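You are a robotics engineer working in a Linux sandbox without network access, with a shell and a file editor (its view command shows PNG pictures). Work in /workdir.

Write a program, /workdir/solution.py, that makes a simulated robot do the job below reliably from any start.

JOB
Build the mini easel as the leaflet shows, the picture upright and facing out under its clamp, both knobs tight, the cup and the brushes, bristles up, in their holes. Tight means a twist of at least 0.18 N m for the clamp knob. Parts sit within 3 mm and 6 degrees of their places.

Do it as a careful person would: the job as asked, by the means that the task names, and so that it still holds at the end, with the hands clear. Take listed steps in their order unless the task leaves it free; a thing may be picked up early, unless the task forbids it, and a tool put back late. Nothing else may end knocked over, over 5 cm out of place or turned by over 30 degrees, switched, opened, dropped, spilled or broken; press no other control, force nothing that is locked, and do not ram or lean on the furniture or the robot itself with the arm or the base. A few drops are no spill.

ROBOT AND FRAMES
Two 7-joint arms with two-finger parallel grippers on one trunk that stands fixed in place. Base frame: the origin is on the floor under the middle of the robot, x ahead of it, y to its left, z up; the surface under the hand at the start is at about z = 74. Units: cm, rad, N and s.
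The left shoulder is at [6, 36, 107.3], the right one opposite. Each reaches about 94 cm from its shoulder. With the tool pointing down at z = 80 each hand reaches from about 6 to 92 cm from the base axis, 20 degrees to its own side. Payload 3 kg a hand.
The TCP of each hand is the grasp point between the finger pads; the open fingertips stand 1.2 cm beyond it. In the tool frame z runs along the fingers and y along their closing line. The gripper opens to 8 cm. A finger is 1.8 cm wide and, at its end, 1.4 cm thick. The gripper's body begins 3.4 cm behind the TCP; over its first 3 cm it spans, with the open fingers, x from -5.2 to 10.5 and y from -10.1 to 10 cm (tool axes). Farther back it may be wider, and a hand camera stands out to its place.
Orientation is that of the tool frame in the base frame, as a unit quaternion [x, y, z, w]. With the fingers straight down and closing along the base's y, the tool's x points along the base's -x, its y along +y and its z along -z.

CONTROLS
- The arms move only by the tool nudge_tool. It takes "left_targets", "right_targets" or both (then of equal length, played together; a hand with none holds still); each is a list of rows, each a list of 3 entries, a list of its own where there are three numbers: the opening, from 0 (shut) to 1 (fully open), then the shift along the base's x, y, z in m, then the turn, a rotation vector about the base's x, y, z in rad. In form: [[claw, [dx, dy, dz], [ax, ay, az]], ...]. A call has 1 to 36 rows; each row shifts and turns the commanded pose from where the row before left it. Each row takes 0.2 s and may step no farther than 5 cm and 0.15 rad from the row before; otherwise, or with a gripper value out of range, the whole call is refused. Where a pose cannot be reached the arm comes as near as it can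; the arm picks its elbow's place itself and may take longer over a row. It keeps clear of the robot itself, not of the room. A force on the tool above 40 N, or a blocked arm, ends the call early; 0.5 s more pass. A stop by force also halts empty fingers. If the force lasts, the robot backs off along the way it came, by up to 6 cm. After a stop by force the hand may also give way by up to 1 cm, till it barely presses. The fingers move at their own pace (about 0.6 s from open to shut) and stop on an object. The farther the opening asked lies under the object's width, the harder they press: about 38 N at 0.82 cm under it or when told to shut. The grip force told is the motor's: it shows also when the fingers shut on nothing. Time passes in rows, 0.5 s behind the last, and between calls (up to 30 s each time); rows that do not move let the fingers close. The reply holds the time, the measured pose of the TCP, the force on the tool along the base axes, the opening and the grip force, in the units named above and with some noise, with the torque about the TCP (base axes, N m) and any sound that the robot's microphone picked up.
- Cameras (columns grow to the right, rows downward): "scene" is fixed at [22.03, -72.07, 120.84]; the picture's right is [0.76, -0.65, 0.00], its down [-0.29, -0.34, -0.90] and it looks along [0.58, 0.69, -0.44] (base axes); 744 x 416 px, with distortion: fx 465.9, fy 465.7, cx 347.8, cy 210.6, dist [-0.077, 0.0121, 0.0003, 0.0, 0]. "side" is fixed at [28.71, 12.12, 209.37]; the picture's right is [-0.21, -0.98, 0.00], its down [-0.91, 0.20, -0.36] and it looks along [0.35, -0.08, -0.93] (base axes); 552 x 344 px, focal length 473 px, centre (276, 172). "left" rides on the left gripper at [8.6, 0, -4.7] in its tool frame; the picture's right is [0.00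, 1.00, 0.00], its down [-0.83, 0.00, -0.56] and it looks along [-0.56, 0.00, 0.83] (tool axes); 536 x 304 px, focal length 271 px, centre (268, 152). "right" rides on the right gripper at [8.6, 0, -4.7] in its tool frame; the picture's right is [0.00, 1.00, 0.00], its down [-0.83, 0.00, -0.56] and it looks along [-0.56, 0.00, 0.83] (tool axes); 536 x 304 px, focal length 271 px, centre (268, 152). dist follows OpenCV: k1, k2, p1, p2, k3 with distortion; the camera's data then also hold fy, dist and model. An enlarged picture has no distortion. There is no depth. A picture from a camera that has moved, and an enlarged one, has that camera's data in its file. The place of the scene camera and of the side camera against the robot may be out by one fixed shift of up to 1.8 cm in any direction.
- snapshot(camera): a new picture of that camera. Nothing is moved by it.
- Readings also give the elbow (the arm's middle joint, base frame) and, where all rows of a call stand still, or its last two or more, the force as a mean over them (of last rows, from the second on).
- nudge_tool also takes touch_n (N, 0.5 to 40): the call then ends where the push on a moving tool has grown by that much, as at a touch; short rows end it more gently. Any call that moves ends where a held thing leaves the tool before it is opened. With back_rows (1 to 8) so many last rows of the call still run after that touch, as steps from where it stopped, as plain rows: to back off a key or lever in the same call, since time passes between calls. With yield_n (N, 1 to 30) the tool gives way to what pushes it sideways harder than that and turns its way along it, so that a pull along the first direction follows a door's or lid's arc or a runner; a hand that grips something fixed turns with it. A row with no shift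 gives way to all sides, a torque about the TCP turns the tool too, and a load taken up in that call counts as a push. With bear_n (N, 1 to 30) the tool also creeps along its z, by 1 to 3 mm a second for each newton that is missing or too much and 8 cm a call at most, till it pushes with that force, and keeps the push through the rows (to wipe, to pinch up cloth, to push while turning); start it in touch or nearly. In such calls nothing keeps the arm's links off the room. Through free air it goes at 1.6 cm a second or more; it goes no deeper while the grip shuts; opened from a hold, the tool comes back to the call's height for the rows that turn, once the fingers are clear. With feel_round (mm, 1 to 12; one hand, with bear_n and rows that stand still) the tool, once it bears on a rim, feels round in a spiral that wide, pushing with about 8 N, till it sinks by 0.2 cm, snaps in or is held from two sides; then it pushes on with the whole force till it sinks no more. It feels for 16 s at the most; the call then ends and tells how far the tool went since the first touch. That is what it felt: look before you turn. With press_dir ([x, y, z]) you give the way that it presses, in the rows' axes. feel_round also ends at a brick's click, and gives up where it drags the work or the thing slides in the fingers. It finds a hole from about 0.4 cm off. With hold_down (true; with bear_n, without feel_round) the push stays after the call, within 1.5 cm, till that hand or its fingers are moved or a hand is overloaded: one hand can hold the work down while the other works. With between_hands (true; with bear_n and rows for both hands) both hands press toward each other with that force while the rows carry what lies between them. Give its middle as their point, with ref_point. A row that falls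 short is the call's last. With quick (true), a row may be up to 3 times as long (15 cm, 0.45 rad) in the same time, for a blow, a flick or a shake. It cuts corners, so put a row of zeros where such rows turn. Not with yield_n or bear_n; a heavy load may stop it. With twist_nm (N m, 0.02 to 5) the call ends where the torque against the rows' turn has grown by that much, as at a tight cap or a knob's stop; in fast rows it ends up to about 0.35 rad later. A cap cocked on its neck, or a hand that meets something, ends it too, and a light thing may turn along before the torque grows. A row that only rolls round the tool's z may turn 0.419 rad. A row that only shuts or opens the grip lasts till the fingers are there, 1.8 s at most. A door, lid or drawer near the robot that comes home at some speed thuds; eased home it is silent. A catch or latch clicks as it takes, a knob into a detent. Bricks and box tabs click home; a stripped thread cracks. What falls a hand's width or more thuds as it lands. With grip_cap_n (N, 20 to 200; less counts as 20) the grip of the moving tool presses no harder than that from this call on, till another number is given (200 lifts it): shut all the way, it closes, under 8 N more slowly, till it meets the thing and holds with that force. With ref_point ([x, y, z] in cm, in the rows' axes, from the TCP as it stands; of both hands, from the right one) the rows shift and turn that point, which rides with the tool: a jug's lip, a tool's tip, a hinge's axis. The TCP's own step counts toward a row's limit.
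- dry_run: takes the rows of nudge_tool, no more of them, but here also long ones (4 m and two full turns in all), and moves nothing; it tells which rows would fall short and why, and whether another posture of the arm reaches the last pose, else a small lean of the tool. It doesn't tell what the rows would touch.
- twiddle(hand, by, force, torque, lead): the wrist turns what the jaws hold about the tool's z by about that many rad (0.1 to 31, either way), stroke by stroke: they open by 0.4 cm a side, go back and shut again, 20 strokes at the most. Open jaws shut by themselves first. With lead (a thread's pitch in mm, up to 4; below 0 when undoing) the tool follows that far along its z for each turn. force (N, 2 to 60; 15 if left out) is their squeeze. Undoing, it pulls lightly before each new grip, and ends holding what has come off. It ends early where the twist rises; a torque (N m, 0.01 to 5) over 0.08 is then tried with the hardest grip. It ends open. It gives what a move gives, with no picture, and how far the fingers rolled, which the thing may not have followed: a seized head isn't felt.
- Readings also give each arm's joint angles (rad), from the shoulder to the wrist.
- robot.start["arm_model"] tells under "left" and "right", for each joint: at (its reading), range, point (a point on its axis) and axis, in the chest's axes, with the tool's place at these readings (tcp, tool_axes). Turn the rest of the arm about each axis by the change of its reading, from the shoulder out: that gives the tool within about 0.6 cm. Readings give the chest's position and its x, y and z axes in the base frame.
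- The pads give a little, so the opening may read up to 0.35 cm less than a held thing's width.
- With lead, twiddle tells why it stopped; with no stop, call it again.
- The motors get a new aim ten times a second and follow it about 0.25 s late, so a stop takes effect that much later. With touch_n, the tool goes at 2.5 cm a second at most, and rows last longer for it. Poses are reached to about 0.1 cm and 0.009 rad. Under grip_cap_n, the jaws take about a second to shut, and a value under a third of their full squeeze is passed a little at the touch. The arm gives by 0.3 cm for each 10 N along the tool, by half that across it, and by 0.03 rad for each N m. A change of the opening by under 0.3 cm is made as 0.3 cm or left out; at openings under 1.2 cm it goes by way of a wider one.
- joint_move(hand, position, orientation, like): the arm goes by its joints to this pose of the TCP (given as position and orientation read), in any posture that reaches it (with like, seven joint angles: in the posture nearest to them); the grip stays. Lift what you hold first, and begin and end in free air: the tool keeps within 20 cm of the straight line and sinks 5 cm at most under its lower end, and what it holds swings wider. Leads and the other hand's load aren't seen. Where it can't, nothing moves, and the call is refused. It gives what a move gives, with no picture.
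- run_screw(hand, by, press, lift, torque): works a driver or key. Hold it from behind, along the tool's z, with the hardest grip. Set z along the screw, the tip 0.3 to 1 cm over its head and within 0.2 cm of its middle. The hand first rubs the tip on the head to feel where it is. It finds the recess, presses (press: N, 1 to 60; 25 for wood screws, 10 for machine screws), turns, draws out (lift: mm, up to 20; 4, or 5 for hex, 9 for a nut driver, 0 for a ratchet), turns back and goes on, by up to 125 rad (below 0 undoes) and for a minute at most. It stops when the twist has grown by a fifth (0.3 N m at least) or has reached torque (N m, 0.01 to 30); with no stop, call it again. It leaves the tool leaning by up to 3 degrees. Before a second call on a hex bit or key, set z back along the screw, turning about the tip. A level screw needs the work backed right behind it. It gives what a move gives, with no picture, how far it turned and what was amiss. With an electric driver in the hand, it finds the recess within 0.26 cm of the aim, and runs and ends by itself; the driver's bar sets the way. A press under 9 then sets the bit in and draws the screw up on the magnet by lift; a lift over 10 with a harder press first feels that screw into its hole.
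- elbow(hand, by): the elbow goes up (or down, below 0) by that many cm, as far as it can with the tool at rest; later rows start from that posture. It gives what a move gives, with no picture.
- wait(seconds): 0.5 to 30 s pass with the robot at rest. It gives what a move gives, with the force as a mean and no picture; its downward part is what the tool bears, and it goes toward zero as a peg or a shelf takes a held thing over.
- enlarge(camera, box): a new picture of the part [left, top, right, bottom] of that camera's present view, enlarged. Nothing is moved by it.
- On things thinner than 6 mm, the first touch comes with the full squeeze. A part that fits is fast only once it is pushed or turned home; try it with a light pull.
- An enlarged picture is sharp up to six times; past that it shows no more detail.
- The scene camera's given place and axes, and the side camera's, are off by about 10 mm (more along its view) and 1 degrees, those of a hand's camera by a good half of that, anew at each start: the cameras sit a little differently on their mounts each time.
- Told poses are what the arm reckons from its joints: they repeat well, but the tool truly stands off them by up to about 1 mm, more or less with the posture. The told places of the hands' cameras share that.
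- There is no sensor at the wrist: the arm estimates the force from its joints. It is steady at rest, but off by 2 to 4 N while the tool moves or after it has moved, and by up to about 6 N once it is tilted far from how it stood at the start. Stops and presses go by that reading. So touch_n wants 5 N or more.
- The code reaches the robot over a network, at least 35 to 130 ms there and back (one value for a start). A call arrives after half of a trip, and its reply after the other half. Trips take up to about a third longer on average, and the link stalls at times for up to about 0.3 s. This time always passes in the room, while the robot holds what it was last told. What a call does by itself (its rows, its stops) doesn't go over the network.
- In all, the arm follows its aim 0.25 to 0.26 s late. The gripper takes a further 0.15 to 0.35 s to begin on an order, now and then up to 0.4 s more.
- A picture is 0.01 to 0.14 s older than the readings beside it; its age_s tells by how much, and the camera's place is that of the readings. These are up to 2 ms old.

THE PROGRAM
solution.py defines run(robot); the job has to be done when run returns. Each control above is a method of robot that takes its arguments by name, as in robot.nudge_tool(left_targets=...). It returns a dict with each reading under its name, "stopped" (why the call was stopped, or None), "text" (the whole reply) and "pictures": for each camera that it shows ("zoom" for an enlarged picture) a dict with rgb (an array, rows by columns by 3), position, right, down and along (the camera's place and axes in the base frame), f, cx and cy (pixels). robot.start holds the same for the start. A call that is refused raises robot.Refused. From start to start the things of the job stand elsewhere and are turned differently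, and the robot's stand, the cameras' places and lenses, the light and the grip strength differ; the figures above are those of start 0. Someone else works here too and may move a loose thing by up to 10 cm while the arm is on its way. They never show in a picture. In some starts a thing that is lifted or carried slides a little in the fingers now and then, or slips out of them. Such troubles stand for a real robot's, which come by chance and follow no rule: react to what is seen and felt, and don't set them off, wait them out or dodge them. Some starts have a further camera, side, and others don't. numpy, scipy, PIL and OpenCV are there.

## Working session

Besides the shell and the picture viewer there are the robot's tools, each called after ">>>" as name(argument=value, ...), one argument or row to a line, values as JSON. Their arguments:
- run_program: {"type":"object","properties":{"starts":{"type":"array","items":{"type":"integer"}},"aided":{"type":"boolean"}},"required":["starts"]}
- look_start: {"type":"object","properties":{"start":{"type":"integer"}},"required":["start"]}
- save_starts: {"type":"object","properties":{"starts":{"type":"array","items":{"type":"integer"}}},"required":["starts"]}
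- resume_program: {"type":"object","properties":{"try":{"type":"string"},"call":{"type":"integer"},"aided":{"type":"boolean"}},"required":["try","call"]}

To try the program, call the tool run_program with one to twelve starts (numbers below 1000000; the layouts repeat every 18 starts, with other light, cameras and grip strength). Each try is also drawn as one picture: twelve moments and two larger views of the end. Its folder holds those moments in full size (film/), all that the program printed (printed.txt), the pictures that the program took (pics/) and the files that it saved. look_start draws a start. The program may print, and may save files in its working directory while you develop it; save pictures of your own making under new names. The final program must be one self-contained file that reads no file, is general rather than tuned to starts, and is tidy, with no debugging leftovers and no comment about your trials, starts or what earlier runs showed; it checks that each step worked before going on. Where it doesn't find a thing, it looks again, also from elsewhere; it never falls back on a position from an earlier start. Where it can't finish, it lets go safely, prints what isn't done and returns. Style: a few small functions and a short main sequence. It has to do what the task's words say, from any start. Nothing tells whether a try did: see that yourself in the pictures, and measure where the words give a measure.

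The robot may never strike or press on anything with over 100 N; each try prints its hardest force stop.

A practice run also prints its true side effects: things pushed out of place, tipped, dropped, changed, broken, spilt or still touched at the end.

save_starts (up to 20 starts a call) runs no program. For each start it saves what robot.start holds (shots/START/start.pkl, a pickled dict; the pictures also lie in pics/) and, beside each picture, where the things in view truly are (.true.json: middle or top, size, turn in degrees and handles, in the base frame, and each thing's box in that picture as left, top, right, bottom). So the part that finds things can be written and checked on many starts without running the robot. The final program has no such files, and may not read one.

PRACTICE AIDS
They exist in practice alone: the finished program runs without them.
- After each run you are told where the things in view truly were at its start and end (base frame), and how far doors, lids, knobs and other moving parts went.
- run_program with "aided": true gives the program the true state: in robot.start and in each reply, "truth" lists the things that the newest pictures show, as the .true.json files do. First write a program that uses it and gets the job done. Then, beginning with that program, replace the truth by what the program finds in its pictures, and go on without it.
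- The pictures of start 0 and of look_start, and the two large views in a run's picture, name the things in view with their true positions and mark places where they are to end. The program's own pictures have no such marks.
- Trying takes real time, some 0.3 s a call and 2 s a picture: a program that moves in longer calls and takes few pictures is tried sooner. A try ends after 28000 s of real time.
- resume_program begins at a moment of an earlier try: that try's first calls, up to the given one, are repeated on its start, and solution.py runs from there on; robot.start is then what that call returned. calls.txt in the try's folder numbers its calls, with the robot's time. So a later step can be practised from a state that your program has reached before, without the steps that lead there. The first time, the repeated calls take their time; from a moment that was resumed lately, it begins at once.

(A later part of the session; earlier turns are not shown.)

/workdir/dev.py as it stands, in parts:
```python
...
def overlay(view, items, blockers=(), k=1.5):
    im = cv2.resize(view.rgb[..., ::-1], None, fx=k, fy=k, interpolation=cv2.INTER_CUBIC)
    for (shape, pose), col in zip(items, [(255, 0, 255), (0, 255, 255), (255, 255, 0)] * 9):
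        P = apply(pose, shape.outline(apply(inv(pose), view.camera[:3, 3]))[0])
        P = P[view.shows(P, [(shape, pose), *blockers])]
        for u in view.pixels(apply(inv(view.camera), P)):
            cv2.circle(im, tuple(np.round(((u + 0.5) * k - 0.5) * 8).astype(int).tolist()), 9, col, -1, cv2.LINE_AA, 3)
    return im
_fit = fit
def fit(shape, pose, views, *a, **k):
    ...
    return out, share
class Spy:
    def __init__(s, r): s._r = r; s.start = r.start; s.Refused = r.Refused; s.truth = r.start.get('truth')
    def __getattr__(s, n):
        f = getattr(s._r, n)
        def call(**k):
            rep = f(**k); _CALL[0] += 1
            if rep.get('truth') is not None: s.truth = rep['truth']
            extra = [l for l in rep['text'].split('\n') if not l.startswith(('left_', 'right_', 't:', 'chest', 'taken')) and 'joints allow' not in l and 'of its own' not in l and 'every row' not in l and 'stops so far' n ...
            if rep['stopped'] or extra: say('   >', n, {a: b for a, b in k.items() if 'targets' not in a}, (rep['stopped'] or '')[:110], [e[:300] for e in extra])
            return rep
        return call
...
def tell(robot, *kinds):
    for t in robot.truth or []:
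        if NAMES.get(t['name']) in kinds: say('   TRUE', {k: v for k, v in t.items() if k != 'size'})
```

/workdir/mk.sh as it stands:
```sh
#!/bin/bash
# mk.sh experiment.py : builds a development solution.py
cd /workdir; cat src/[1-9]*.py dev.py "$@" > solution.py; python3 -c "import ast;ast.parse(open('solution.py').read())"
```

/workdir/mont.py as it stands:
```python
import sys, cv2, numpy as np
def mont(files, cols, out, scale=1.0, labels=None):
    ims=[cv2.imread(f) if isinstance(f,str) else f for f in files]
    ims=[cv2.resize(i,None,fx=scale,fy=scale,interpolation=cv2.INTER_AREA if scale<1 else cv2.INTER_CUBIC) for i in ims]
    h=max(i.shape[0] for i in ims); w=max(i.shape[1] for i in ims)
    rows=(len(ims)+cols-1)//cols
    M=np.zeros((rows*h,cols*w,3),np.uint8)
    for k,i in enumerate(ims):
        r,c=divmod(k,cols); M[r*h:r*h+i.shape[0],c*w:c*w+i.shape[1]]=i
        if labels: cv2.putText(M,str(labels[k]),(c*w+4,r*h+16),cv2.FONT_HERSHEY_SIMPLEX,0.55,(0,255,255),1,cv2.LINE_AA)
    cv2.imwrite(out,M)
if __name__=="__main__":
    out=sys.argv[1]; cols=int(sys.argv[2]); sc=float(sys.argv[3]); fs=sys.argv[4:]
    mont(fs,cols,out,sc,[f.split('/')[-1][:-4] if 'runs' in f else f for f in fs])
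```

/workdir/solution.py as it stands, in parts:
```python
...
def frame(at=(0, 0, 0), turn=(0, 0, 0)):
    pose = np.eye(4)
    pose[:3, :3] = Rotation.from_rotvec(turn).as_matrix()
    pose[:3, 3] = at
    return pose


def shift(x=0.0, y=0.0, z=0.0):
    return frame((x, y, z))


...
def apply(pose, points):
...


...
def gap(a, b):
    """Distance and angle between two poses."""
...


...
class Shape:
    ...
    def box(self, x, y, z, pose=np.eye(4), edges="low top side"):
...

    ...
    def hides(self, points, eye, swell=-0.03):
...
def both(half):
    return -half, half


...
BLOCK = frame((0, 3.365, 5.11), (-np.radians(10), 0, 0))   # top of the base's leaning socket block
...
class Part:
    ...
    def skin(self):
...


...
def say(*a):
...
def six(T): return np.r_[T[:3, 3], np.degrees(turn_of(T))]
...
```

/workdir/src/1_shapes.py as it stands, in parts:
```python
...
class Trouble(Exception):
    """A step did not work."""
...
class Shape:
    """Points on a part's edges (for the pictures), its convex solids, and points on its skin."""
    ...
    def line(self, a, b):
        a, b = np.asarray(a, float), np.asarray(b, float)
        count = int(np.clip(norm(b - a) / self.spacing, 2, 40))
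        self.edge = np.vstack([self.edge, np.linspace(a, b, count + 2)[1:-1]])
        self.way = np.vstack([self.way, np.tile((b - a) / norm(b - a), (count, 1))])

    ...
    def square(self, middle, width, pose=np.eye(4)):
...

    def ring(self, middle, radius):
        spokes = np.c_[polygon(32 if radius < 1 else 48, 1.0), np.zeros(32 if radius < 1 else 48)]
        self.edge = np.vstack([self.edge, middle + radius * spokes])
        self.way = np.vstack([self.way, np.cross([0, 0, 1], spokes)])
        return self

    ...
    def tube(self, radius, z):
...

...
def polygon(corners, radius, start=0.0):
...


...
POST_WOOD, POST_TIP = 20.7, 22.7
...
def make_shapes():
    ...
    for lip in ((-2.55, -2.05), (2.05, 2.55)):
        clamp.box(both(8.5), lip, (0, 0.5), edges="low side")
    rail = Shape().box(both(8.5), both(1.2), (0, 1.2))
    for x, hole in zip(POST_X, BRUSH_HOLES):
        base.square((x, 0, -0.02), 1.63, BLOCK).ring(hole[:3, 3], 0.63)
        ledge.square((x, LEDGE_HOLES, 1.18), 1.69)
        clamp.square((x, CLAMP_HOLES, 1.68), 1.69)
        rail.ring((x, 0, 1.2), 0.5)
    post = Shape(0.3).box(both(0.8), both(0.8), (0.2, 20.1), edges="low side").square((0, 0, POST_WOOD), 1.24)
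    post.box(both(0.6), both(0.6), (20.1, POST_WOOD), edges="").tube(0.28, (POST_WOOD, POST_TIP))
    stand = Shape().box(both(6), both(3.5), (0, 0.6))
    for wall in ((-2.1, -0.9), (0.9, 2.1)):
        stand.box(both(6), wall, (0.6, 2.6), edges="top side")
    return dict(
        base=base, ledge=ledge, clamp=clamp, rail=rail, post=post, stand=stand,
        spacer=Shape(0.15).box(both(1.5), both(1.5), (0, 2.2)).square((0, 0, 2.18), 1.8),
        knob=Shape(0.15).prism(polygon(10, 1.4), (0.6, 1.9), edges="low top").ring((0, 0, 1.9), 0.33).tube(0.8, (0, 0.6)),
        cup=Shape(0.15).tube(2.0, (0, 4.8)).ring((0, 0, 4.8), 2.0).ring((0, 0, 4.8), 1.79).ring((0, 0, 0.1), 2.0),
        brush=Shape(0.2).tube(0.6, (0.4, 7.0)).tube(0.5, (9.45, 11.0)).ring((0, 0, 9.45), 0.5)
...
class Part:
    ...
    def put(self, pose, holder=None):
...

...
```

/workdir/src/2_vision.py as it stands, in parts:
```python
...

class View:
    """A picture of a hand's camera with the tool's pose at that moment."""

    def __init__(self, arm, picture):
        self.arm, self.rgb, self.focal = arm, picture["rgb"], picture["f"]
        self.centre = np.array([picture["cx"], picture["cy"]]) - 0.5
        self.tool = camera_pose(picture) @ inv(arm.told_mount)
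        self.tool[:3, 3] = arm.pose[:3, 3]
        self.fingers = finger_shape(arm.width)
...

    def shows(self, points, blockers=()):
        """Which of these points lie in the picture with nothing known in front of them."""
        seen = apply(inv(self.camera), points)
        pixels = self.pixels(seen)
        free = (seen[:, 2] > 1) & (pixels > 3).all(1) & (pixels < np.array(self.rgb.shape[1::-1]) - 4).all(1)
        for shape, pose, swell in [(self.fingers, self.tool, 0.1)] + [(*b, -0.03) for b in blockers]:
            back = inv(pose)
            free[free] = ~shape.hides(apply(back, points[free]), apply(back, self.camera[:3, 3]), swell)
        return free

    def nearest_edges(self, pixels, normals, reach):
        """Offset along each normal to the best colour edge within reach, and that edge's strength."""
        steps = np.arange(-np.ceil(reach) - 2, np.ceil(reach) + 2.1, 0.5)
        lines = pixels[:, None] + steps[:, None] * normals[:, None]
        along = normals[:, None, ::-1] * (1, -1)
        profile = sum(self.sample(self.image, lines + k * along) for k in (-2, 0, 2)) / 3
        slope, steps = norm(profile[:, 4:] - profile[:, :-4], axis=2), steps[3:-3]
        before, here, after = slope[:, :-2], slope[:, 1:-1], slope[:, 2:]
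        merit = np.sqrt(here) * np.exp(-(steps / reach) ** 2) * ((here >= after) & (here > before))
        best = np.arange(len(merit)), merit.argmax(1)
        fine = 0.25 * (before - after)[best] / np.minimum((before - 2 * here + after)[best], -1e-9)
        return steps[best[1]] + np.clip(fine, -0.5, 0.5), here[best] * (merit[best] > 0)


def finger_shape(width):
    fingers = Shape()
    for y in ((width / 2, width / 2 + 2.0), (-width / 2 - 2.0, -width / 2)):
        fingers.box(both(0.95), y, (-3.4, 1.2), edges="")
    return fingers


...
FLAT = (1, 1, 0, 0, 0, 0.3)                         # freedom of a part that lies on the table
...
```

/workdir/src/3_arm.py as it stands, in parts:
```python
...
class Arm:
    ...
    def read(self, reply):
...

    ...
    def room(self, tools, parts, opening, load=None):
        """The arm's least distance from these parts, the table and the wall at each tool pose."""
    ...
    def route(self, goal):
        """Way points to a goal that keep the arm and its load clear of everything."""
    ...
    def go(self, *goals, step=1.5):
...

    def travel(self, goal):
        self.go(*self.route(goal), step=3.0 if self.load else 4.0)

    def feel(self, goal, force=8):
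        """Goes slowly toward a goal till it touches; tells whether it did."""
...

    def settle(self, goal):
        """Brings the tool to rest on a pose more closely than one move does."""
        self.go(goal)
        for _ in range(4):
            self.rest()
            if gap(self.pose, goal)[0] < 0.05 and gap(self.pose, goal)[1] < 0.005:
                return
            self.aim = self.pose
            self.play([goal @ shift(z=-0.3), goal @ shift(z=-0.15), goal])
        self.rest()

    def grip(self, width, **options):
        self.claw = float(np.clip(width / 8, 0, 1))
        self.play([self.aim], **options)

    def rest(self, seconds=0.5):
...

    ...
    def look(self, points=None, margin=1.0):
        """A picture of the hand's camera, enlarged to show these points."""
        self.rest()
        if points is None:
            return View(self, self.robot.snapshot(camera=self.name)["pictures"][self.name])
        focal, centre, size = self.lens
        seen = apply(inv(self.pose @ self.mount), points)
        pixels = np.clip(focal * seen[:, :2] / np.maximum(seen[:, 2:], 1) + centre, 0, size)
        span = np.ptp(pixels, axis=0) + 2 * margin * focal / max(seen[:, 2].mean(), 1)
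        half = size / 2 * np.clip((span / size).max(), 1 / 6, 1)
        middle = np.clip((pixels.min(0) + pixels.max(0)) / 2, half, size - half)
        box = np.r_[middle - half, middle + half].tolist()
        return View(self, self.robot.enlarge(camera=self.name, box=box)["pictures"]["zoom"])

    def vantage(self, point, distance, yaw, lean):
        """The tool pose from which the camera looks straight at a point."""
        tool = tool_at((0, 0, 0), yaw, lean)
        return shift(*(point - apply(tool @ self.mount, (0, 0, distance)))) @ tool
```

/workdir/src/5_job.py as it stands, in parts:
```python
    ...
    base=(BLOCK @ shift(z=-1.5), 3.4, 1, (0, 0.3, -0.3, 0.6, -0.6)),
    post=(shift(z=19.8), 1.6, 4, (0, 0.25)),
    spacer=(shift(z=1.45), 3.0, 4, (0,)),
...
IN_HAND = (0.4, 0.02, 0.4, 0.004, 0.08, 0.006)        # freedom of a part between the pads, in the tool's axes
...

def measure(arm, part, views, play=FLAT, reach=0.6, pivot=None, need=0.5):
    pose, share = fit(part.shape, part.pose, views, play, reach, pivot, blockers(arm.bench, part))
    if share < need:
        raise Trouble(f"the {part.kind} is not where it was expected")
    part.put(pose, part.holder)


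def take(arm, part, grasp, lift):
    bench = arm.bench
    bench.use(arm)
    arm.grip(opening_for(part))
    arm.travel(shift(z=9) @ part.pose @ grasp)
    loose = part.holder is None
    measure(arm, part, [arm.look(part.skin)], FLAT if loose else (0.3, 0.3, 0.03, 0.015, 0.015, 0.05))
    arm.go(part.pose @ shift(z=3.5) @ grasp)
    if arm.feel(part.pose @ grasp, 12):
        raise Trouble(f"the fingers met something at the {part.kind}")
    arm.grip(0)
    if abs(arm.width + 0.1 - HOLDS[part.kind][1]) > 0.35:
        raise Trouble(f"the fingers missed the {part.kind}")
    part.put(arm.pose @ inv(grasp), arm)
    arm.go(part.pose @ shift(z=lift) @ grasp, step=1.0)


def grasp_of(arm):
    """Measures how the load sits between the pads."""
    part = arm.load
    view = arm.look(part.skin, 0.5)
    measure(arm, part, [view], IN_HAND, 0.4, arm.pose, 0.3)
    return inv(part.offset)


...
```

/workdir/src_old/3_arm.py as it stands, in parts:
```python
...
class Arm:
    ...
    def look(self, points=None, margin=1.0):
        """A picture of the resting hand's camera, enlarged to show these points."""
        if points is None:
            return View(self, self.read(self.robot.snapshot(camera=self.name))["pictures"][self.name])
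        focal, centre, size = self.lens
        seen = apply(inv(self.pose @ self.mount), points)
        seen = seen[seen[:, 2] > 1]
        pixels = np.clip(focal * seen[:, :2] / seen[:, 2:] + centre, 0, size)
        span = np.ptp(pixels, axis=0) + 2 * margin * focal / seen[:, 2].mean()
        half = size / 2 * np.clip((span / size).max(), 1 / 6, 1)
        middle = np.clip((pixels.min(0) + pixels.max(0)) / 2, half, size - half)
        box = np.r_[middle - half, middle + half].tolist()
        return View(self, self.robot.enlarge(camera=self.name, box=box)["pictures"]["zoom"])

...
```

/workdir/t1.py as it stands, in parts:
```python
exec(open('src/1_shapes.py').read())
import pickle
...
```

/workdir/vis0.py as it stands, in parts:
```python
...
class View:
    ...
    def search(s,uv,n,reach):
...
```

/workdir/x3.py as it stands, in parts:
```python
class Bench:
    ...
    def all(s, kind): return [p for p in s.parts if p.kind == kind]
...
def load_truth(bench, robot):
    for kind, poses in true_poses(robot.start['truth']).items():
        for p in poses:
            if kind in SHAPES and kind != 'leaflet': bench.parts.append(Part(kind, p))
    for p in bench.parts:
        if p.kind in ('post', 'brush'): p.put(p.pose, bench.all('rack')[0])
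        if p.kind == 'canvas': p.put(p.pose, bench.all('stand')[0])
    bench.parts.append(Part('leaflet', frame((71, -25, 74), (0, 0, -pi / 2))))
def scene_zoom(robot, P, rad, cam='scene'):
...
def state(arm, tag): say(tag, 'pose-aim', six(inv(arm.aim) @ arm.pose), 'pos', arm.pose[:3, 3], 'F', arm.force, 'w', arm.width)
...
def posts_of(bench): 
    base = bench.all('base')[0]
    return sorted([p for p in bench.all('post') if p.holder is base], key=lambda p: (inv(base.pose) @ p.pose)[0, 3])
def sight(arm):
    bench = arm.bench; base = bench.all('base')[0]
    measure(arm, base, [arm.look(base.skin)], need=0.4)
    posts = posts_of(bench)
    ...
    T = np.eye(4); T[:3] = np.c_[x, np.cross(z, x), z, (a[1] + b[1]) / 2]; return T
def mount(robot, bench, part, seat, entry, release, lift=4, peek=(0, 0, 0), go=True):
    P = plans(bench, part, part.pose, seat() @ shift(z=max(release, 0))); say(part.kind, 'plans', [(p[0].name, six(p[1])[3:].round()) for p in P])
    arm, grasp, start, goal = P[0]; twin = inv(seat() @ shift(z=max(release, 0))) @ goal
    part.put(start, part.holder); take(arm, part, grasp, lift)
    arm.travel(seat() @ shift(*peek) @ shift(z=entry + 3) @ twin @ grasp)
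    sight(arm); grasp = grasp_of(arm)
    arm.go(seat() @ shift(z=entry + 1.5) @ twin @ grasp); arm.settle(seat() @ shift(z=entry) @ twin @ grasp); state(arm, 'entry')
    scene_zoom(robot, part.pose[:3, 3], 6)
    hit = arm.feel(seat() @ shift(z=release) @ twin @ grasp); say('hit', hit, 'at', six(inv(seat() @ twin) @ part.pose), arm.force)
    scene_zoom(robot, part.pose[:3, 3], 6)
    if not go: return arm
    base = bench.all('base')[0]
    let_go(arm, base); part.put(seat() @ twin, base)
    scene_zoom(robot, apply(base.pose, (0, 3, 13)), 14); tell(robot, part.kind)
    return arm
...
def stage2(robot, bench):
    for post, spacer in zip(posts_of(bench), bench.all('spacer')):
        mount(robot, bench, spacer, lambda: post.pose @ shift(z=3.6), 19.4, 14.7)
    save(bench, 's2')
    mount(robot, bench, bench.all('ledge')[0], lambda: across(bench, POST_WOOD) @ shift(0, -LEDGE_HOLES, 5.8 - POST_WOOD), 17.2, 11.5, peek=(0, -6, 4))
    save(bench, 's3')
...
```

View /workdir/view/a.png

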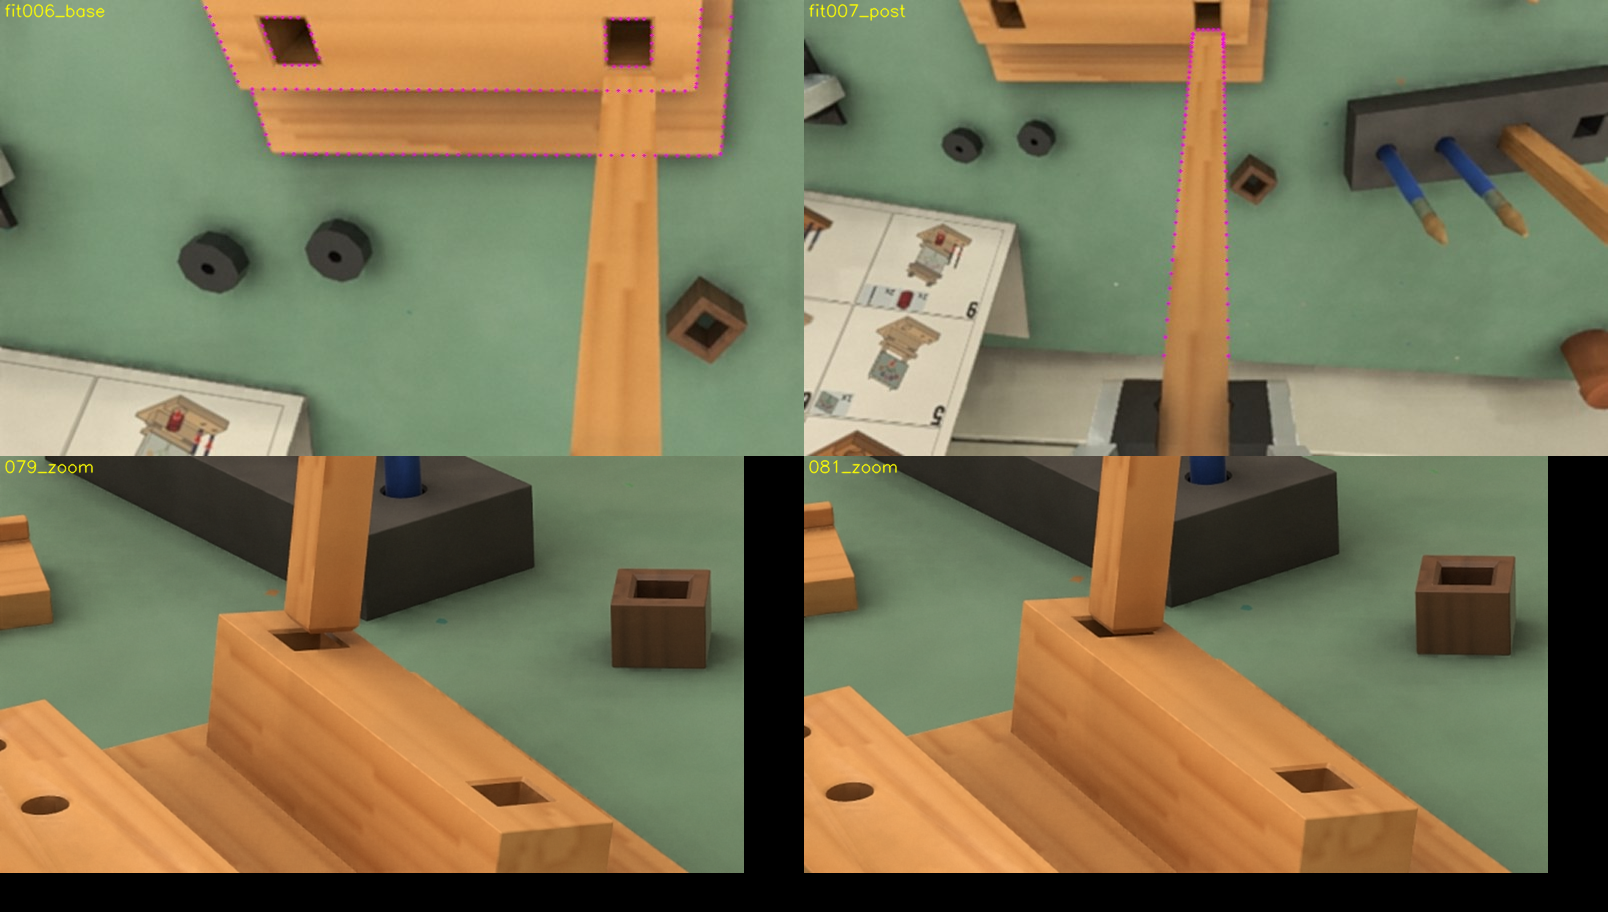

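```bash
cd /workdir
python3 - <<'E'
s=open('src/2_vision.py').read()
a=s.index('    def shows(self'); b=s.index('    def nearest_edges')
s=s[:a]+'''    def shows(self, points, blockers=()):
        """Which of these points lie in the picture with nothing known in front of them."""
        free = framed(self.camera, (self.focal, self.centre, np.array(self.rgb.shape[1::-1])), points)
        free[free] = ~hidden(points[free], self.camera, [(self.fingers, self.tool), *blockers])
        return free

'''+s[b:]
s=s.replace('''class View:''','''def framed(camera, lens, points):
    focal, centre, size = lens
    seen = apply(inv(camera), points)
    pixels = focal * seen[:, :2] / np.maximum(seen[:, 2:], 1e-3) + centre
    return (seen[:, 2] > 1) & (pixels > 3).all(1) & (pixels < size - 4).all(1)


def hidden(points, camera, blockers, swell=-0.03):
    behind = np.zeros(len(points), bool)
    for shape, pose in blockers:
        behind |= shape.hides(apply(inv(pose), points), apply(inv(pose), camera[:3, 3]), swell)
    return behind


class View:''')
s=s.replace('''    for y in ((width / 2, width / 2 + 2.0), (-width / 2 - 2.0, -width / 2)):
        fingers.box(both(0.95), y, (-3.4, 1.2), edges="")''','''    for y in ((width / 2 - 0.13, width / 2 + 2.1), (-width / 2 - 2.1, 0.13 - width / 2)):
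        fingers.box(both(1.1), y, (-3.4, 1.35), edges="")''')
open('src/2_vision.py','w').write(s)
s=open('src/3_arm.py').read()
a=s.index('    def settle(self'); b=s.index('    def grip(self')
s=s[:a]+'''    def close_in(self, goals):
        """Goes through the goals, making up at each for what the last one was missed by."""
        for goal in goals:
            self.rest()
            self.aim = self.pose
            self.go(goal)
        self.rest()
        self.aim = self.pose

'''+s[b:]
s=s.replace('''        self.rest()
        if points is None:''','''        if points is None:''').replace('''        """A picture of the hand's camera, enlarged''','''        """A picture of the resting hand's camera, enlarged''')
s=s.replace('''        self.go(*self.route(goal), step=3.0 if self.load else 4.0)
''','''        self.go(*self.route(goal), step=3.0 if self.load else 4.0)
        self.rest()
''')
s=s.replace('''    def vantage(self''','''    def sees(self, tool, points, blockers):
        """The share of the points that the camera would see from a tool pose."""
        camera, blockers = tool @ self.mount, [(finger_shape(self.width), tool), *blockers]
        return np.mean(framed(camera, self.lens, points) & ~hidden(points, camera, blockers))

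    def vantage(self''')
open('src/3_arm.py','w').write(s)
s=open('src/5_job.py').read()
s=s.replace('''def grasp_of(arm):''','''def peek(arm, hover, target):
    """Goes to a pose near hover that shows both the target's points and the load against the bare table."""
    bench, load = arm.bench, arm.load
    others = [part for part in bench.parts if part is not load]
    tools = np.array([shift(*step) @ hover for step in product(range(-12, 13, 4), range(-12, 13, 4), (1, 6))])

    def merit(tool):
        camera, pose = tool @ arm.mount, tool @ load.offset
        rays = apply(pose, load.shape.skin[::3]) - camera[:3, 3]
        ground = camera[:3, 3] + rays * (bench.table - camera[2, 3]) / np.minimum(rays[:, 2:], -0.1)
        clutter = hidden(ground, camera, blockers(bench, load), 0.8).mean()
        return arm.sees(tool, target, [(load.shape, pose)]) - 3 * clutter - 0.01 * gap(tool, hover)[0]

    arm.travel(max(tools[arm.room(tools, others, arm.width, load) > 1.5], key=merit, default=hover))


def grasp_of(arm):''')
open('src/5_job.py','w').write(s)
s=open('x3.py').read()
s=s.replace('''    arm.travel(seat() @ shift(*peek) @ shift(z=entry + 3) @ twin @ grasp)
''','''    base = bench.all('base')[0]
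    target = apply(base.pose @ BLOCK, list(product((-8, 0, 8), (-2, 2), (0,))))
    if len(posts_of(bench)) == 2: target = np.vstack([target] + [apply(p.pose, [(0, -0.9, z) for z in (12, 16, 18, 20, 21, 22)]) for p in posts_of(bench)])
    peek(arm, seat() @ shift(z=entry + 2) @ twin @ grasp, target); say('peek', six(inv(seat() @ shift(z=entry + 2) @ twin @ grasp) @ arm.pose))
''').replace(', peek=(0, 0, 0)','').replace(', peek=(0, -6, 4)','')
s=s.replace('''    arm.go(seat() @ shift(z=entry + 1.5) @ twin @ grasp); arm.settle(seat() @ shift(z=entry) @ twin @ grasp); state(arm, 'entry')
''','''    arm.travel(seat() @ shift(z=entry + 2) @ twin @ grasp); say('err', six(inv(seat() @ twin) @ part.pose))
    for h in (1, 0):
        arm.close_in([seat() @ shift(z=entry + h) @ twin @ grasp]); say('err', six(inv(seat() @ twin) @ part.pose))
''')
s=s.replace('''    if not go: return arm
''','''    assert (inv(seat()) @ part.pose)[2, 3] < max(release, 0) + 0.3
    if not go: return arm
''').replace("frame((71, -25, 74), (0, 0, -pi / 2))","frame((71.3, -23.6, 74), (0, 0, np.radians(-97)))")
open('x3.py','w').write(s)
E
./mk.sh x3.py
```

```text
(no output)
```

>>> run_program(
  starts=[2],
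  aided=true,
)

```text
start 2: the program crashed; ended at 106 s after 59 calls; force stops 1, the hardest at 56 N; side effects: easel post is still touched; picture: runs/012_start2/film.png
truly, at the start (base frame, cm): easel base middle [49.5, 8.2, 76.7], turned -85.0 degrees; easel post middle [57.6, 44.0, 85.7], turned -76.0 degrees; spacer block middle [34.4, -4.3, 75.1], turned -88.0 degrees; stubby brush middle [60.2, 33.8, 81.1], turned -76.0 degrees; easel post middle [59.0, 38.7, 85.7], turned -76.0 degrees; spacer block middle [66.0, 19.6, 75.1], turned -120.0 degrees; stubby brush middle [61.2, 29.4, 81.1], turned -76.0 degrees; canvas ledge middle [41.4, 34.8, 74.9], turned 171.0 degrees; posy canvas middle [61.0, -20.9, 80.1], turned -89.0 degrees; canvas clamp middle [47.6, -19.2, 74.8], turned -116.0 degrees; top rail middle [32.4, -20.9, 74.6], turned 128.0 degrees; dipping cup middle [36.2, 25.8, 76.4], turned 90.0 degrees; clamp knob middle [63.6, 1.3, 74.9], turned -50.0 degrees; clamp knob middle [64.9, -5.0, 74.9], turned 171.0 degrees; parts holder middle [59.4, 36.7, 75.5], turned -76.0 degrees; canvas holder middle [61.0, -20.9, 75.3], turned -89.0 degrees
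truly, at the end (base frame, cm): easel base middle [49.4, 8.2, 76.7], turned -85.0 degrees; easel post middle [54.5, 14.6, 90.1], turned 4.0 degrees; spacer block middle [34.4, -4.3, 75.1], turned -88.0 degrees; stubby brush middle [60.2, 33.8, 81.1], turned -76.0 degrees; easel post middle [59.0, 38.7, 85.7], turned -76.0 degrees; spacer block middle [66.0, 19.6, 75.1], turned -120.0 degrees; stubby brush middle [61.2, 29.4, 81.1], turned -76.0 degrees; canvas ledge middle [41.4, 34.8, 74.9], turned 171.0 degrees; posy canvas middle [61.0, -20.9, 80.1], turned -89.0 degrees; canvas clamp middle [47.6, -19.2, 74.8], turned -116.0 degrees; top rail middle [32.4, -20.9, 74.6], turned 128.0 degrees; dipping cup middle [36.2, 25.8, 76.4], turned 90.0 degrees; clamp knob middle [63.6, 1.3, 74.9], turned -50.0 degrees; clamp knob middle [64.9, -5.0, 74.9], turned 171.0 degrees; parts holder middle [59.4, 36.7, 75.5], turned -76.0 degrees; canvas holder middle [61.0, -20.9, 75.3], turned -89.0 degrees
Traceback (most recent call last):
  File "solution.py", line 787, in run
    bench = stage1(robot); stage2(robot, bench)
  File "solution.py", line 776, in stage1
    mount(robot, bench, post, lambda: base.pose @ BLOCK @ shift(x, 0, -3.6), 4.0, -0.5, 5)
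    ~~~~~^^^^^^^^^^^^^^^^^^^^^^^^^^^^^^^^^^^^^^^^^^^^^^^^^^^^^^^^^^^^^^^^^^^^^^^^^^^^^^^^^
  File "solution.py", line 759, in mount
    arm.close_in([seat() @ shift(z=entry + h) @ twin @ grasp]); say('err', six(inv(seat() @ twin) @ part.pose))
    ~~~~~~~~~~~~^^^^^^^^^^^^^^^^^^^^^^^^^^^^^^^^^^^^^^^^^^^^^^
  File "solution.py", line 505, in close_in
    self.go(goal)
    ~~~~~~~^^^^^^
  File "solution.py", line 490, in go
    raise Trouble(f"the {self.name} hand did not arrive: {stopped or 'out of reach'}")
<run_path>.Trouble: the left hand did not arrive: stopped in row 2 (left hand): the force on the tool passed its limit at 56 N (the readings are from after the stop); the commanded pose is now the measured one
```

```bash
cd /workdir; d=runs/012_start2; tail -n +7 $d/log.txt | cut -c1-230;  python3 mont.py view/a.png 2 1.0 $d/fit005_post.jpg $d/fit006_base.jpg $d/fit007_post.jpg $d/film/11*
```

```text
[40] post plans [('left', array([  0., 166.,   0.])), ('left', array([  0., 180.,   0.]))]
[44]   fit#5 post share 0.84 moved [-0.18  0.07 -0.   -0.01 -0.28  0.34] at [57.63 44.19 74.4 ]
[50] peek [ 2.89  8.39 -6.28 -0.03 -0.04  0.02]
[51]   fit#6 base share 0.87 moved [ 0.02 -0.05  0.   -0.   -0.   -0.01] at [49.41  8.22 73.98]
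[52]   fit#7 post share 0.92 moved [ 0.09  0.05  0.01  0.12 -0.05 -0.07] at [48.68 22.69 87.49]
[54] err [ 0.04  0.04  6.38  0.16 -0.09 -0.07]
[57] err [ 0.3  -0.06  5.96  0.13 -0.78 -0.08]
[59]    > nudge_tool {} stopped in row 2 (left hand): the force on the tool passed its limit at 56 N (the readings are from after the  []
```

View /workdir/view/a.png

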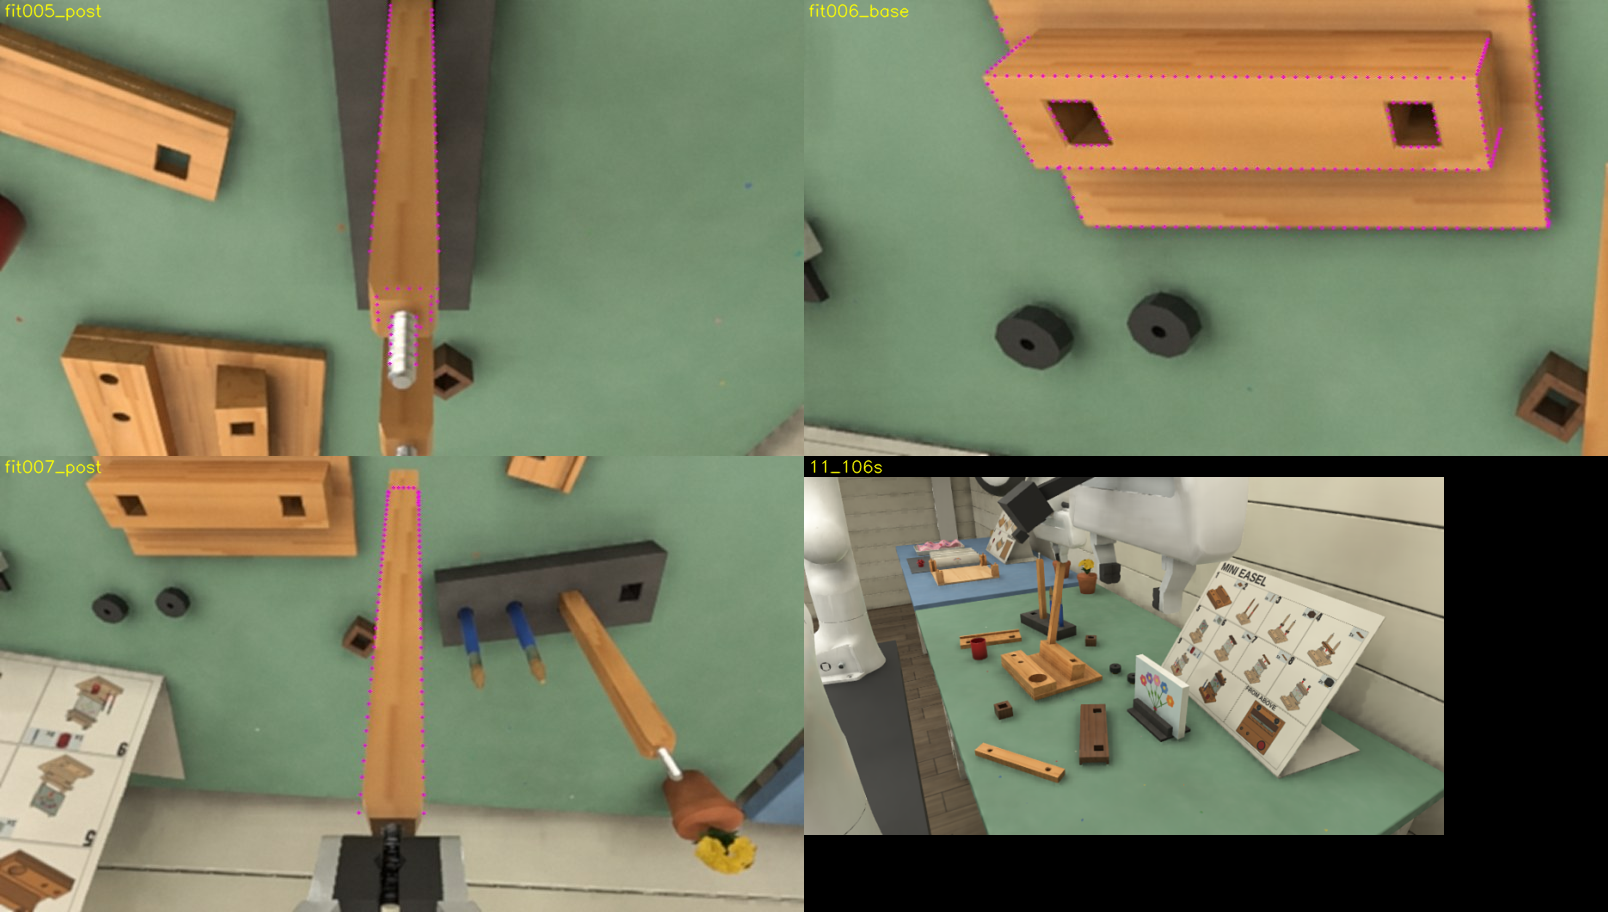

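```bash
cd /workdir; sed -n 43,53p runs/012_start2/calls.txt; cat > x4.py <<'E'
def run(robot):
    robot = Spy(robot)
    for i in range(1):
        r = robot.snapshot(camera='scene'); say(r['t'], r['left_position'], r['left_gripper_width'], r['left_gripper_force']); tell(robot, 'post')
    print(open('log.txt').read())
E
./mk.sh x4.py
```

```text
43 80.2 s wait
44 80.3 s enlarge
45 82.1 s nudge_tool
46 85.7 s nudge_tool
47 86.9 s nudge_tool
48 89.1 s nudge_tool
49 96.8 s nudge_tool
50 97.9 s wait
51 98.0 s enlarge
52 98.1 s enlarge
53 100.0 s nudge_tool
```

>>> resume_program(
  try="012_start2",
  call=48,
  aided=true,
)

```text
start 2: the program crashed; ended at 89 s after 1 calls; force stops 0; side effects: easel post is still touched; picture: runs/013_start2/film.png
truly, at the start (base frame, cm): easel base middle [49.5, 8.2, 76.7], turned -85.0 degrees; easel post middle [57.6, 44.0, 85.7], turned -76.0 degrees; spacer block middle [34.4, -4.3, 75.1], turned -88.0 degrees; stubby brush middle [60.2, 33.8, 81.1], turned -76.0 degrees; easel post middle [59.0, 38.7, 85.7], turned -76.0 degrees; spacer block middle [66.0, 19.6, 75.1], turned -120.0 degrees; stubby brush middle [61.2, 29.4, 81.1], turned -76.0 degrees; canvas ledge middle [41.4, 34.8, 74.9], turned 171.0 degrees; posy canvas middle [61.0, -20.9, 80.1], turned -89.0 degrees; canvas clamp middle [47.6, -19.2, 74.8], turned -116.0 degrees; top rail middle [32.4, -20.9, 74.6], turned 128.0 degrees; dipping cup middle [36.2, 25.8, 76.4], turned 90.0 degrees; clamp knob middle [63.6, 1.3, 74.9], turned -50.0 degrees; clamp knob middle [64.9, -5.0, 74.9], turned 171.0 degrees; parts holder middle [59.4, 36.7, 75.5], turned -76.0 degrees; canvas holder middle [61.0, -20.9, 75.3], turned -89.0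 degrees
truly, at the end (base frame, cm): easel base middle [49.5, 8.2, 76.7], turned -85.0 degrees; easel post middle [57.6, 44.1, 88.1], turned -76.0 degrees; spacer block middle [34.4, -4.3, 75.1], turned -88.0 degrees; stubby brush middle [60.2, 33.8, 81.1], turned -76.0 degrees; easel post middle [59.0, 38.7, 85.7], turned -76.0 degrees; spacer block middle [66.0, 19.6, 75.1], turned -120.0 degrees; stubby brush middle [61.2, 29.4, 81.1], turned -76.0 degrees; canvas ledge middle [41.4, 34.8, 74.9], turned 171.0 degrees; posy canvas middle [61.0, -20.9, 80.1], turned -89.0 degrees; canvas clamp middle [47.6, -19.2, 74.8], turned -116.0 degrees; top rail middle [32.4, -20.9, 74.6], turned 128.0 degrees; dipping cup middle [36.2, 25.8, 76.4], turned 90.0 degrees; clamp knob middle [63.6, 1.3, 74.9], turned -50.0 degrees; clamp knob middle [64.9, -5.0, 74.9], turned 171.0 degrees; parts holder middle [59.4, 36.7, 75.5], turned -76.0 degrees; silk primula pot middle [87.0, 66.2, 80.5], turned -90.0 degrees
Traceback (most recent call last):
  File "solution.py", line 693, in run
    r = robot.snapshot(camera='scene'); say(r['t'], r['left_position'], r['left_gripper_width'], r['left_gripper_force']); tell(robot, 'post')
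                                            ~^^^^^
KeyError: 't'
```

```bash
cd /workdir; cat > x4.py <<'E'
def run(robot):
    robot = Spy(robot)
    for i in range(9):
        r = robot.snapshot(camera='scene'); z = [t['centre'] for t in robot.truth if t['name'] == 'easel post'][0]
        print(r['left_position'], r['left_gripper_width'], r['left_gripper_force'], r['left_ft_force'], z)
        robot.nudge_tool(left_targets=[[0, [0, 0, 0.004], [0, 0, 0]]] * 2)
    print(r['text'][-600:])
E
./mk.sh x4.py
```

```text
(no output)
```

>>> resume_program(
  try="012_start2",
  call=47,
  aided=true,
)

```text
start 2: the program crashed; ended at 87 s after 1 calls; force stops 0; side effects: easel post is still touched; picture: runs/014_start2/film.png
truly, at the start (base frame, cm): easel base middle [49.5, 8.2, 76.7], turned -85.0 degrees; easel post middle [57.6, 44.0, 85.7], turned -76.0 degrees; spacer block middle [34.4, -4.3, 75.1], turned -88.0 degrees; stubby brush middle [60.2, 33.8, 81.1], turned -76.0 degrees; easel post middle [59.0, 38.7, 85.7], turned -76.0 degrees; spacer block middle [66.0, 19.6, 75.1], turned -120.0 degrees; stubby brush middle [61.2, 29.4, 81.1], turned -76.0 degrees; canvas ledge middle [41.4, 34.8, 74.9], turned 171.0 degrees; posy canvas middle [61.0, -20.9, 80.1], turned -89.0 degrees; canvas clamp middle [47.6, -19.2, 74.8], turned -116.0 degrees; top rail middle [32.4, -20.9, 74.6], turned 128.0 degrees; dipping cup middle [36.2, 25.8, 76.4], turned 90.0 degrees; clamp knob middle [63.6, 1.3, 74.9], turned -50.0 degrees; clamp knob middle [64.9, -5.0, 74.9], turned 171.0 degrees; parts holder middle [59.4, 36.7, 75.5], turned -76.0 degrees; canvas holder middle [61.0, -20.9, 75.3], turned -89.0 degrees
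truly, at the end (base frame, cm): easel base middle [49.5, 8.2, 76.7], turned -85.0 degrees; easel post middle [57.7, 44.0, 85.8], turned -76.0 degrees; spacer block middle [34.4, -4.3, 75.1], turned -88.0 degrees; stubby brush middle [60.2, 33.8, 81.1], turned -76.0 degrees; easel post middle [59.0, 38.7, 85.7], turned -76.0 degrees; spacer block middle [66.0, 19.6, 75.1], turned -120.0 degrees; stubby brush middle [61.2, 29.4, 81.1], turned -76.0 degrees; canvas ledge middle [41.4, 34.8, 74.9], turned 171.0 degrees; posy canvas middle [61.0, -20.9, 80.1], turned -89.0 degrees; canvas clamp middle [47.6, -19.2, 74.8], turned -116.0 degrees; top rail middle [32.4, -20.9, 74.6], turned 128.0 degrees; dipping cup middle [36.2, 25.8, 76.4], turned 90.0 degrees; clamp knob middle [63.6, 1.3, 74.9], turned -50.0 degrees; clamp knob middle [64.9, -5.0, 74.9], turned 171.0 degrees; parts holder middle [59.4, 36.7, 75.5], turned -76.0 degrees; silk primula pot middle [87.0, 66.2, 80.5], turned -90.0 degrees
Traceback (most recent call last):
  File "solution.py", line 694, in run
    print(r['left_position'], r['left_gripper_width'], r['left_gripper_force'], r['left_ft_force'], z)
          ~^^^^^^^^^^^^^^^^^
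KeyError: 'left_position'
```

```bash
cd /workdir; cat > x4.py <<'E'
def run(robot):
    robot = Spy(robot); r = robot.start
    for i in range(9):
        robot.snapshot(camera='scene'); z = [t['centre'] for t in robot.truth if t['name'] == 'easel post'][0]
        print(r['left_position'], r['left_gripper_width'], r['left_gripper_force'], r['left_ft_force'], z)
        r = robot.nudge_tool(left_targets=[[0, [0, 0, 0.004], [0, 0, 0]]] * 2)
E
./mk.sh x4.py
```

```text
(no output)
```

>>> resume_program(
  try="012_start2",
  call=47,
  aided=true,
)

```text
start 2: the program ran to its end; ended at 97 s after 18 calls; force stops 0; side effects: easel post is still touched; picture: runs/015_start2/film.png
truly, at the start (base frame, cm): easel base middle [49.5, 8.2, 76.7], turned -85.0 degrees; easel post middle [57.6, 44.0, 85.7], turned -76.0 degrees; spacer block middle [34.4, -4.3, 75.1], turned -88.0 degrees; stubby brush middle [60.2, 33.8, 81.1], turned -76.0 degrees; easel post middle [59.0, 38.7, 85.7], turned -76.0 degrees; spacer block middle [66.0, 19.6, 75.1], turned -120.0 degrees; stubby brush middle [61.2, 29.4, 81.1], turned -76.0 degrees; canvas ledge middle [41.4, 34.8, 74.9], turned 171.0 degrees; posy canvas middle [61.0, -20.9, 80.1], turned -89.0 degrees; canvas clamp middle [47.6, -19.2, 74.8], turned -116.0 degrees; top rail middle [32.4, -20.9, 74.6], turned 128.0 degrees; dipping cup middle [36.2, 25.8, 76.4], turned 90.0 degrees; clamp knob middle [63.6, 1.3, 74.9], turned -50.0 degrees; clamp knob middle [64.9, -5.0, 74.9], turned 171.0 degrees; parts holder middle [59.4, 36.7, 75.5], turned -76.0 degrees; canvas holder middle [61.0, -20.9, 75.3], turned -89.0 degrees
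truly, at the end (base frame, cm): easel base middle [49.5, 8.2, 76.7], turned -85.0 degrees; easel post middle [57.7, 44.0, 92.9], turned -76.0 degrees; spacer block middle [34.4, -4.3, 75.1], turned -88.0 degrees; stubby brush middle [60.2, 33.8, 81.1], turned -76.0 degrees; easel post middle [59.0, 38.7, 85.7], turned -76.0 degrees; spacer block middle [66.0, 19.6, 75.1], turned -120.0 degrees; stubby brush middle [61.2, 29.4, 81.1], turned -76.0 degrees; canvas ledge middle [41.4, 34.8, 74.9], turned 171.0 degrees; posy canvas middle [61.0, -20.9, 80.1], turned -89.0 degrees; canvas clamp middle [47.6, -19.2, 74.8], turned -116.0 degrees; top rail middle [32.4, -20.9, 74.6], turned 128.0 degrees; dipping cup middle [36.2, 25.8, 76.4], turned 90.0 degrees; clamp knob middle [63.6, 1.3, 74.9], turned -50.0 degrees; clamp knob middle [64.9, -5.0, 74.9], turned 171.0 degrees; parts holder middle [59.4, 36.7, 75.5], turned -76.0 degrees; silk primula pot middle [87.0, 66.2, 80.5], turned -90.0 degrees
[57.58, 44.35, 94.25] 1.54 27.9 [1.9, -0.2, 0.2] [57.7, 44.0, 85.8]
[57.55, 44.34, 95.05] 1.54 27.9 [1.8, -1.5, -0.4] [57.6, 44.0, 86.6]
[57.54, 44.34, 95.82] 1.54 28.2 [0.5, -1.4, -0.6] [57.6, 44.0, 87.3]
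[57.54, 44.31, 96.63] 1.54 28.1 [0.5, -0.9, -0.4] [57.6, 44.0, 88.2]
[57.55, 44.3, 97.41] 1.54 28.0 [0.8, -1.1, -0.3] [57.6, 44.0, 88.9]
[57.56, 44.33, 98.21] 1.54 28.0 [0.2, -0.4, -0.4] [57.6, 44.0, 89.7]
[57.59, 44.38, 99.05] 1.54 28.0 [1.8, -0.7, -1.2] [57.7, 44.0, 90.6]
[57.58, 44.35, 99.79] 1.54 28.1 [2.0, -0.3, -0.8] [57.7, 44.0, 91.3]
[57.56, 44.36, 100.61] 1.54 28.3 [2.6, -0.5, -0.1] [57.7, 44.0, 92.1]
```

```bash
cd /workdir
python3 - <<'E'
s=open('src/1_shapes.py').read()
s=s.replace("int(np.clip(norm(b - a) / self.spacing, 2, 40))","int(np.clip(norm(b - a) / self.spacing, 2, 36))")
s=s.replace('''    post = Shape(0.3).box(both(0.8), both(0.8), (0.2, 20.1), edges="low side").square((0, 0, POST_WOOD), 1.24)
    post.box(both(0.6), both(0.6), (20.1, POST_WOOD), edges="").tube(0.28, (POST_WOOD, POST_TIP))
''','''    post = Shape(0.12).box(both(0.8), both(0.8), (0.2, 20.1)).square((0, 0, POST_WOOD), 1.24)
    post.box(both(0.6), both(0.6), (20.1, POST_WOOD), edges="").tube(0.28, (POST_WOOD, POST_TIP - 0.1))
    post.ring((0, 0, POST_WOOD), 0.28).ring((0, 0, POST_TIP - 0.08), 0.28)
''')
s=s.replace('''        spokes = np.c_[polygon(32 if radius < 1 else 48, 1.0), np.zeros(32 if radius < 1 else 48)]
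''','''        spokes = np.pad(polygon(int(np.clip(50 * radius, 16, 48)), 1.0), ((0, 0), (0, 1)))
''')
open('src/1_shapes.py','w').write(s)
s=open('src/3_arm.py').read()
s=s.replace('''            self.aim = self.pose
            self.go(goal)
        self.rest()''','''            self.aim = self.pose
            if self.feel(goal, 12):
                raise Trouble(f"the {self.name} hand met something")
        self.rest()''')
open('src/3_arm.py','w').write(s)
s=open('src/5_job.py').read()
s=s.replace("post=(shift(z=19.8)","post=(shift(z=19.55)")
a=s.index('def measure('); b=s.index('def take(')
s=s[:a]+'''def measure(arm, part, views, play=FLAT, reach=0.6, pivot=None, need=0.5, rivals=()):
    """Fits a part to the views, from where it is thought to be and from the rival poses."""
    around = blockers(arm.bench, part)
    fits = [fit(part.shape, pose, views, play, reach, pivot, around) for pose in (part.pose, *rivals)]
    pose, share = max(fits, key=lambda entry: entry[1] + 0.03 * (entry is fits[0]))
    if share < need:
        raise Trouble(f"the {part.kind} is not where it was expected")
    part.put(pose, part.holder)


'''+s[b:]
s=s.replace('''    view = arm.look(part.skin, 0.5)
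    measure(arm, part, [view], IN_HAND, 0.4, arm.pose, 0.3)
''','''    if arm.width < 0.3:
        raise Trouble(f"the {part.kind} slipped out")
    views = [arm.look(points, 0.8) for points in (part.skin, part.skin[part.shape.skin[:, 2] < 2])]
    slid = [shift(z=-drop) @ part.pose for drop in np.arange(0.6, 3.1, 0.6)]
    measure(arm, part, views, IN_HAND, 0.4, arm.pose, 0.3, slid)
''')
open('src/5_job.py','w').write(s)
s=open('dev.py').read()
a=s.index('_fit = fit'); b=s.index('class Spy')
s=s[:a]+'''_fit = fit; _FITS = []
def fit(shape, pose, views, *a, **k):
    out, share = _fit(shape, pose, views, *a, **k); _FITS.append(share)
    if k.get('calibrate'): say('  calib share %.2f' % share)
    return out, share
_measure = measure
def measure(arm, part, views, *a, **k):
    _FITS.clear(); before = part.pose; _N[0] += 1
    try: return _measure(arm, part, views, *a, **k)
    finally:
        say(f'  fit#{_N[0]} {part.kind}', 'held' if part.holder is arm else '', np.array(_FITS), 'moved', six(inv(before) @ part.pose), 'at', part.pose[:3, 3])
        ims = [overlay(v, [(part.shape, part.pose)], blockers(arm.bench, part)) for v in views[:3]]
        cv2.imwrite(f'fit{_N[0]:03d}_{part.kind}.jpg', np.vstack(ims), [1, 85])
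'''+s[b:]
open('dev.py','w').write(s)
E
./mk.sh x3.py
```

```text
(no output)
```

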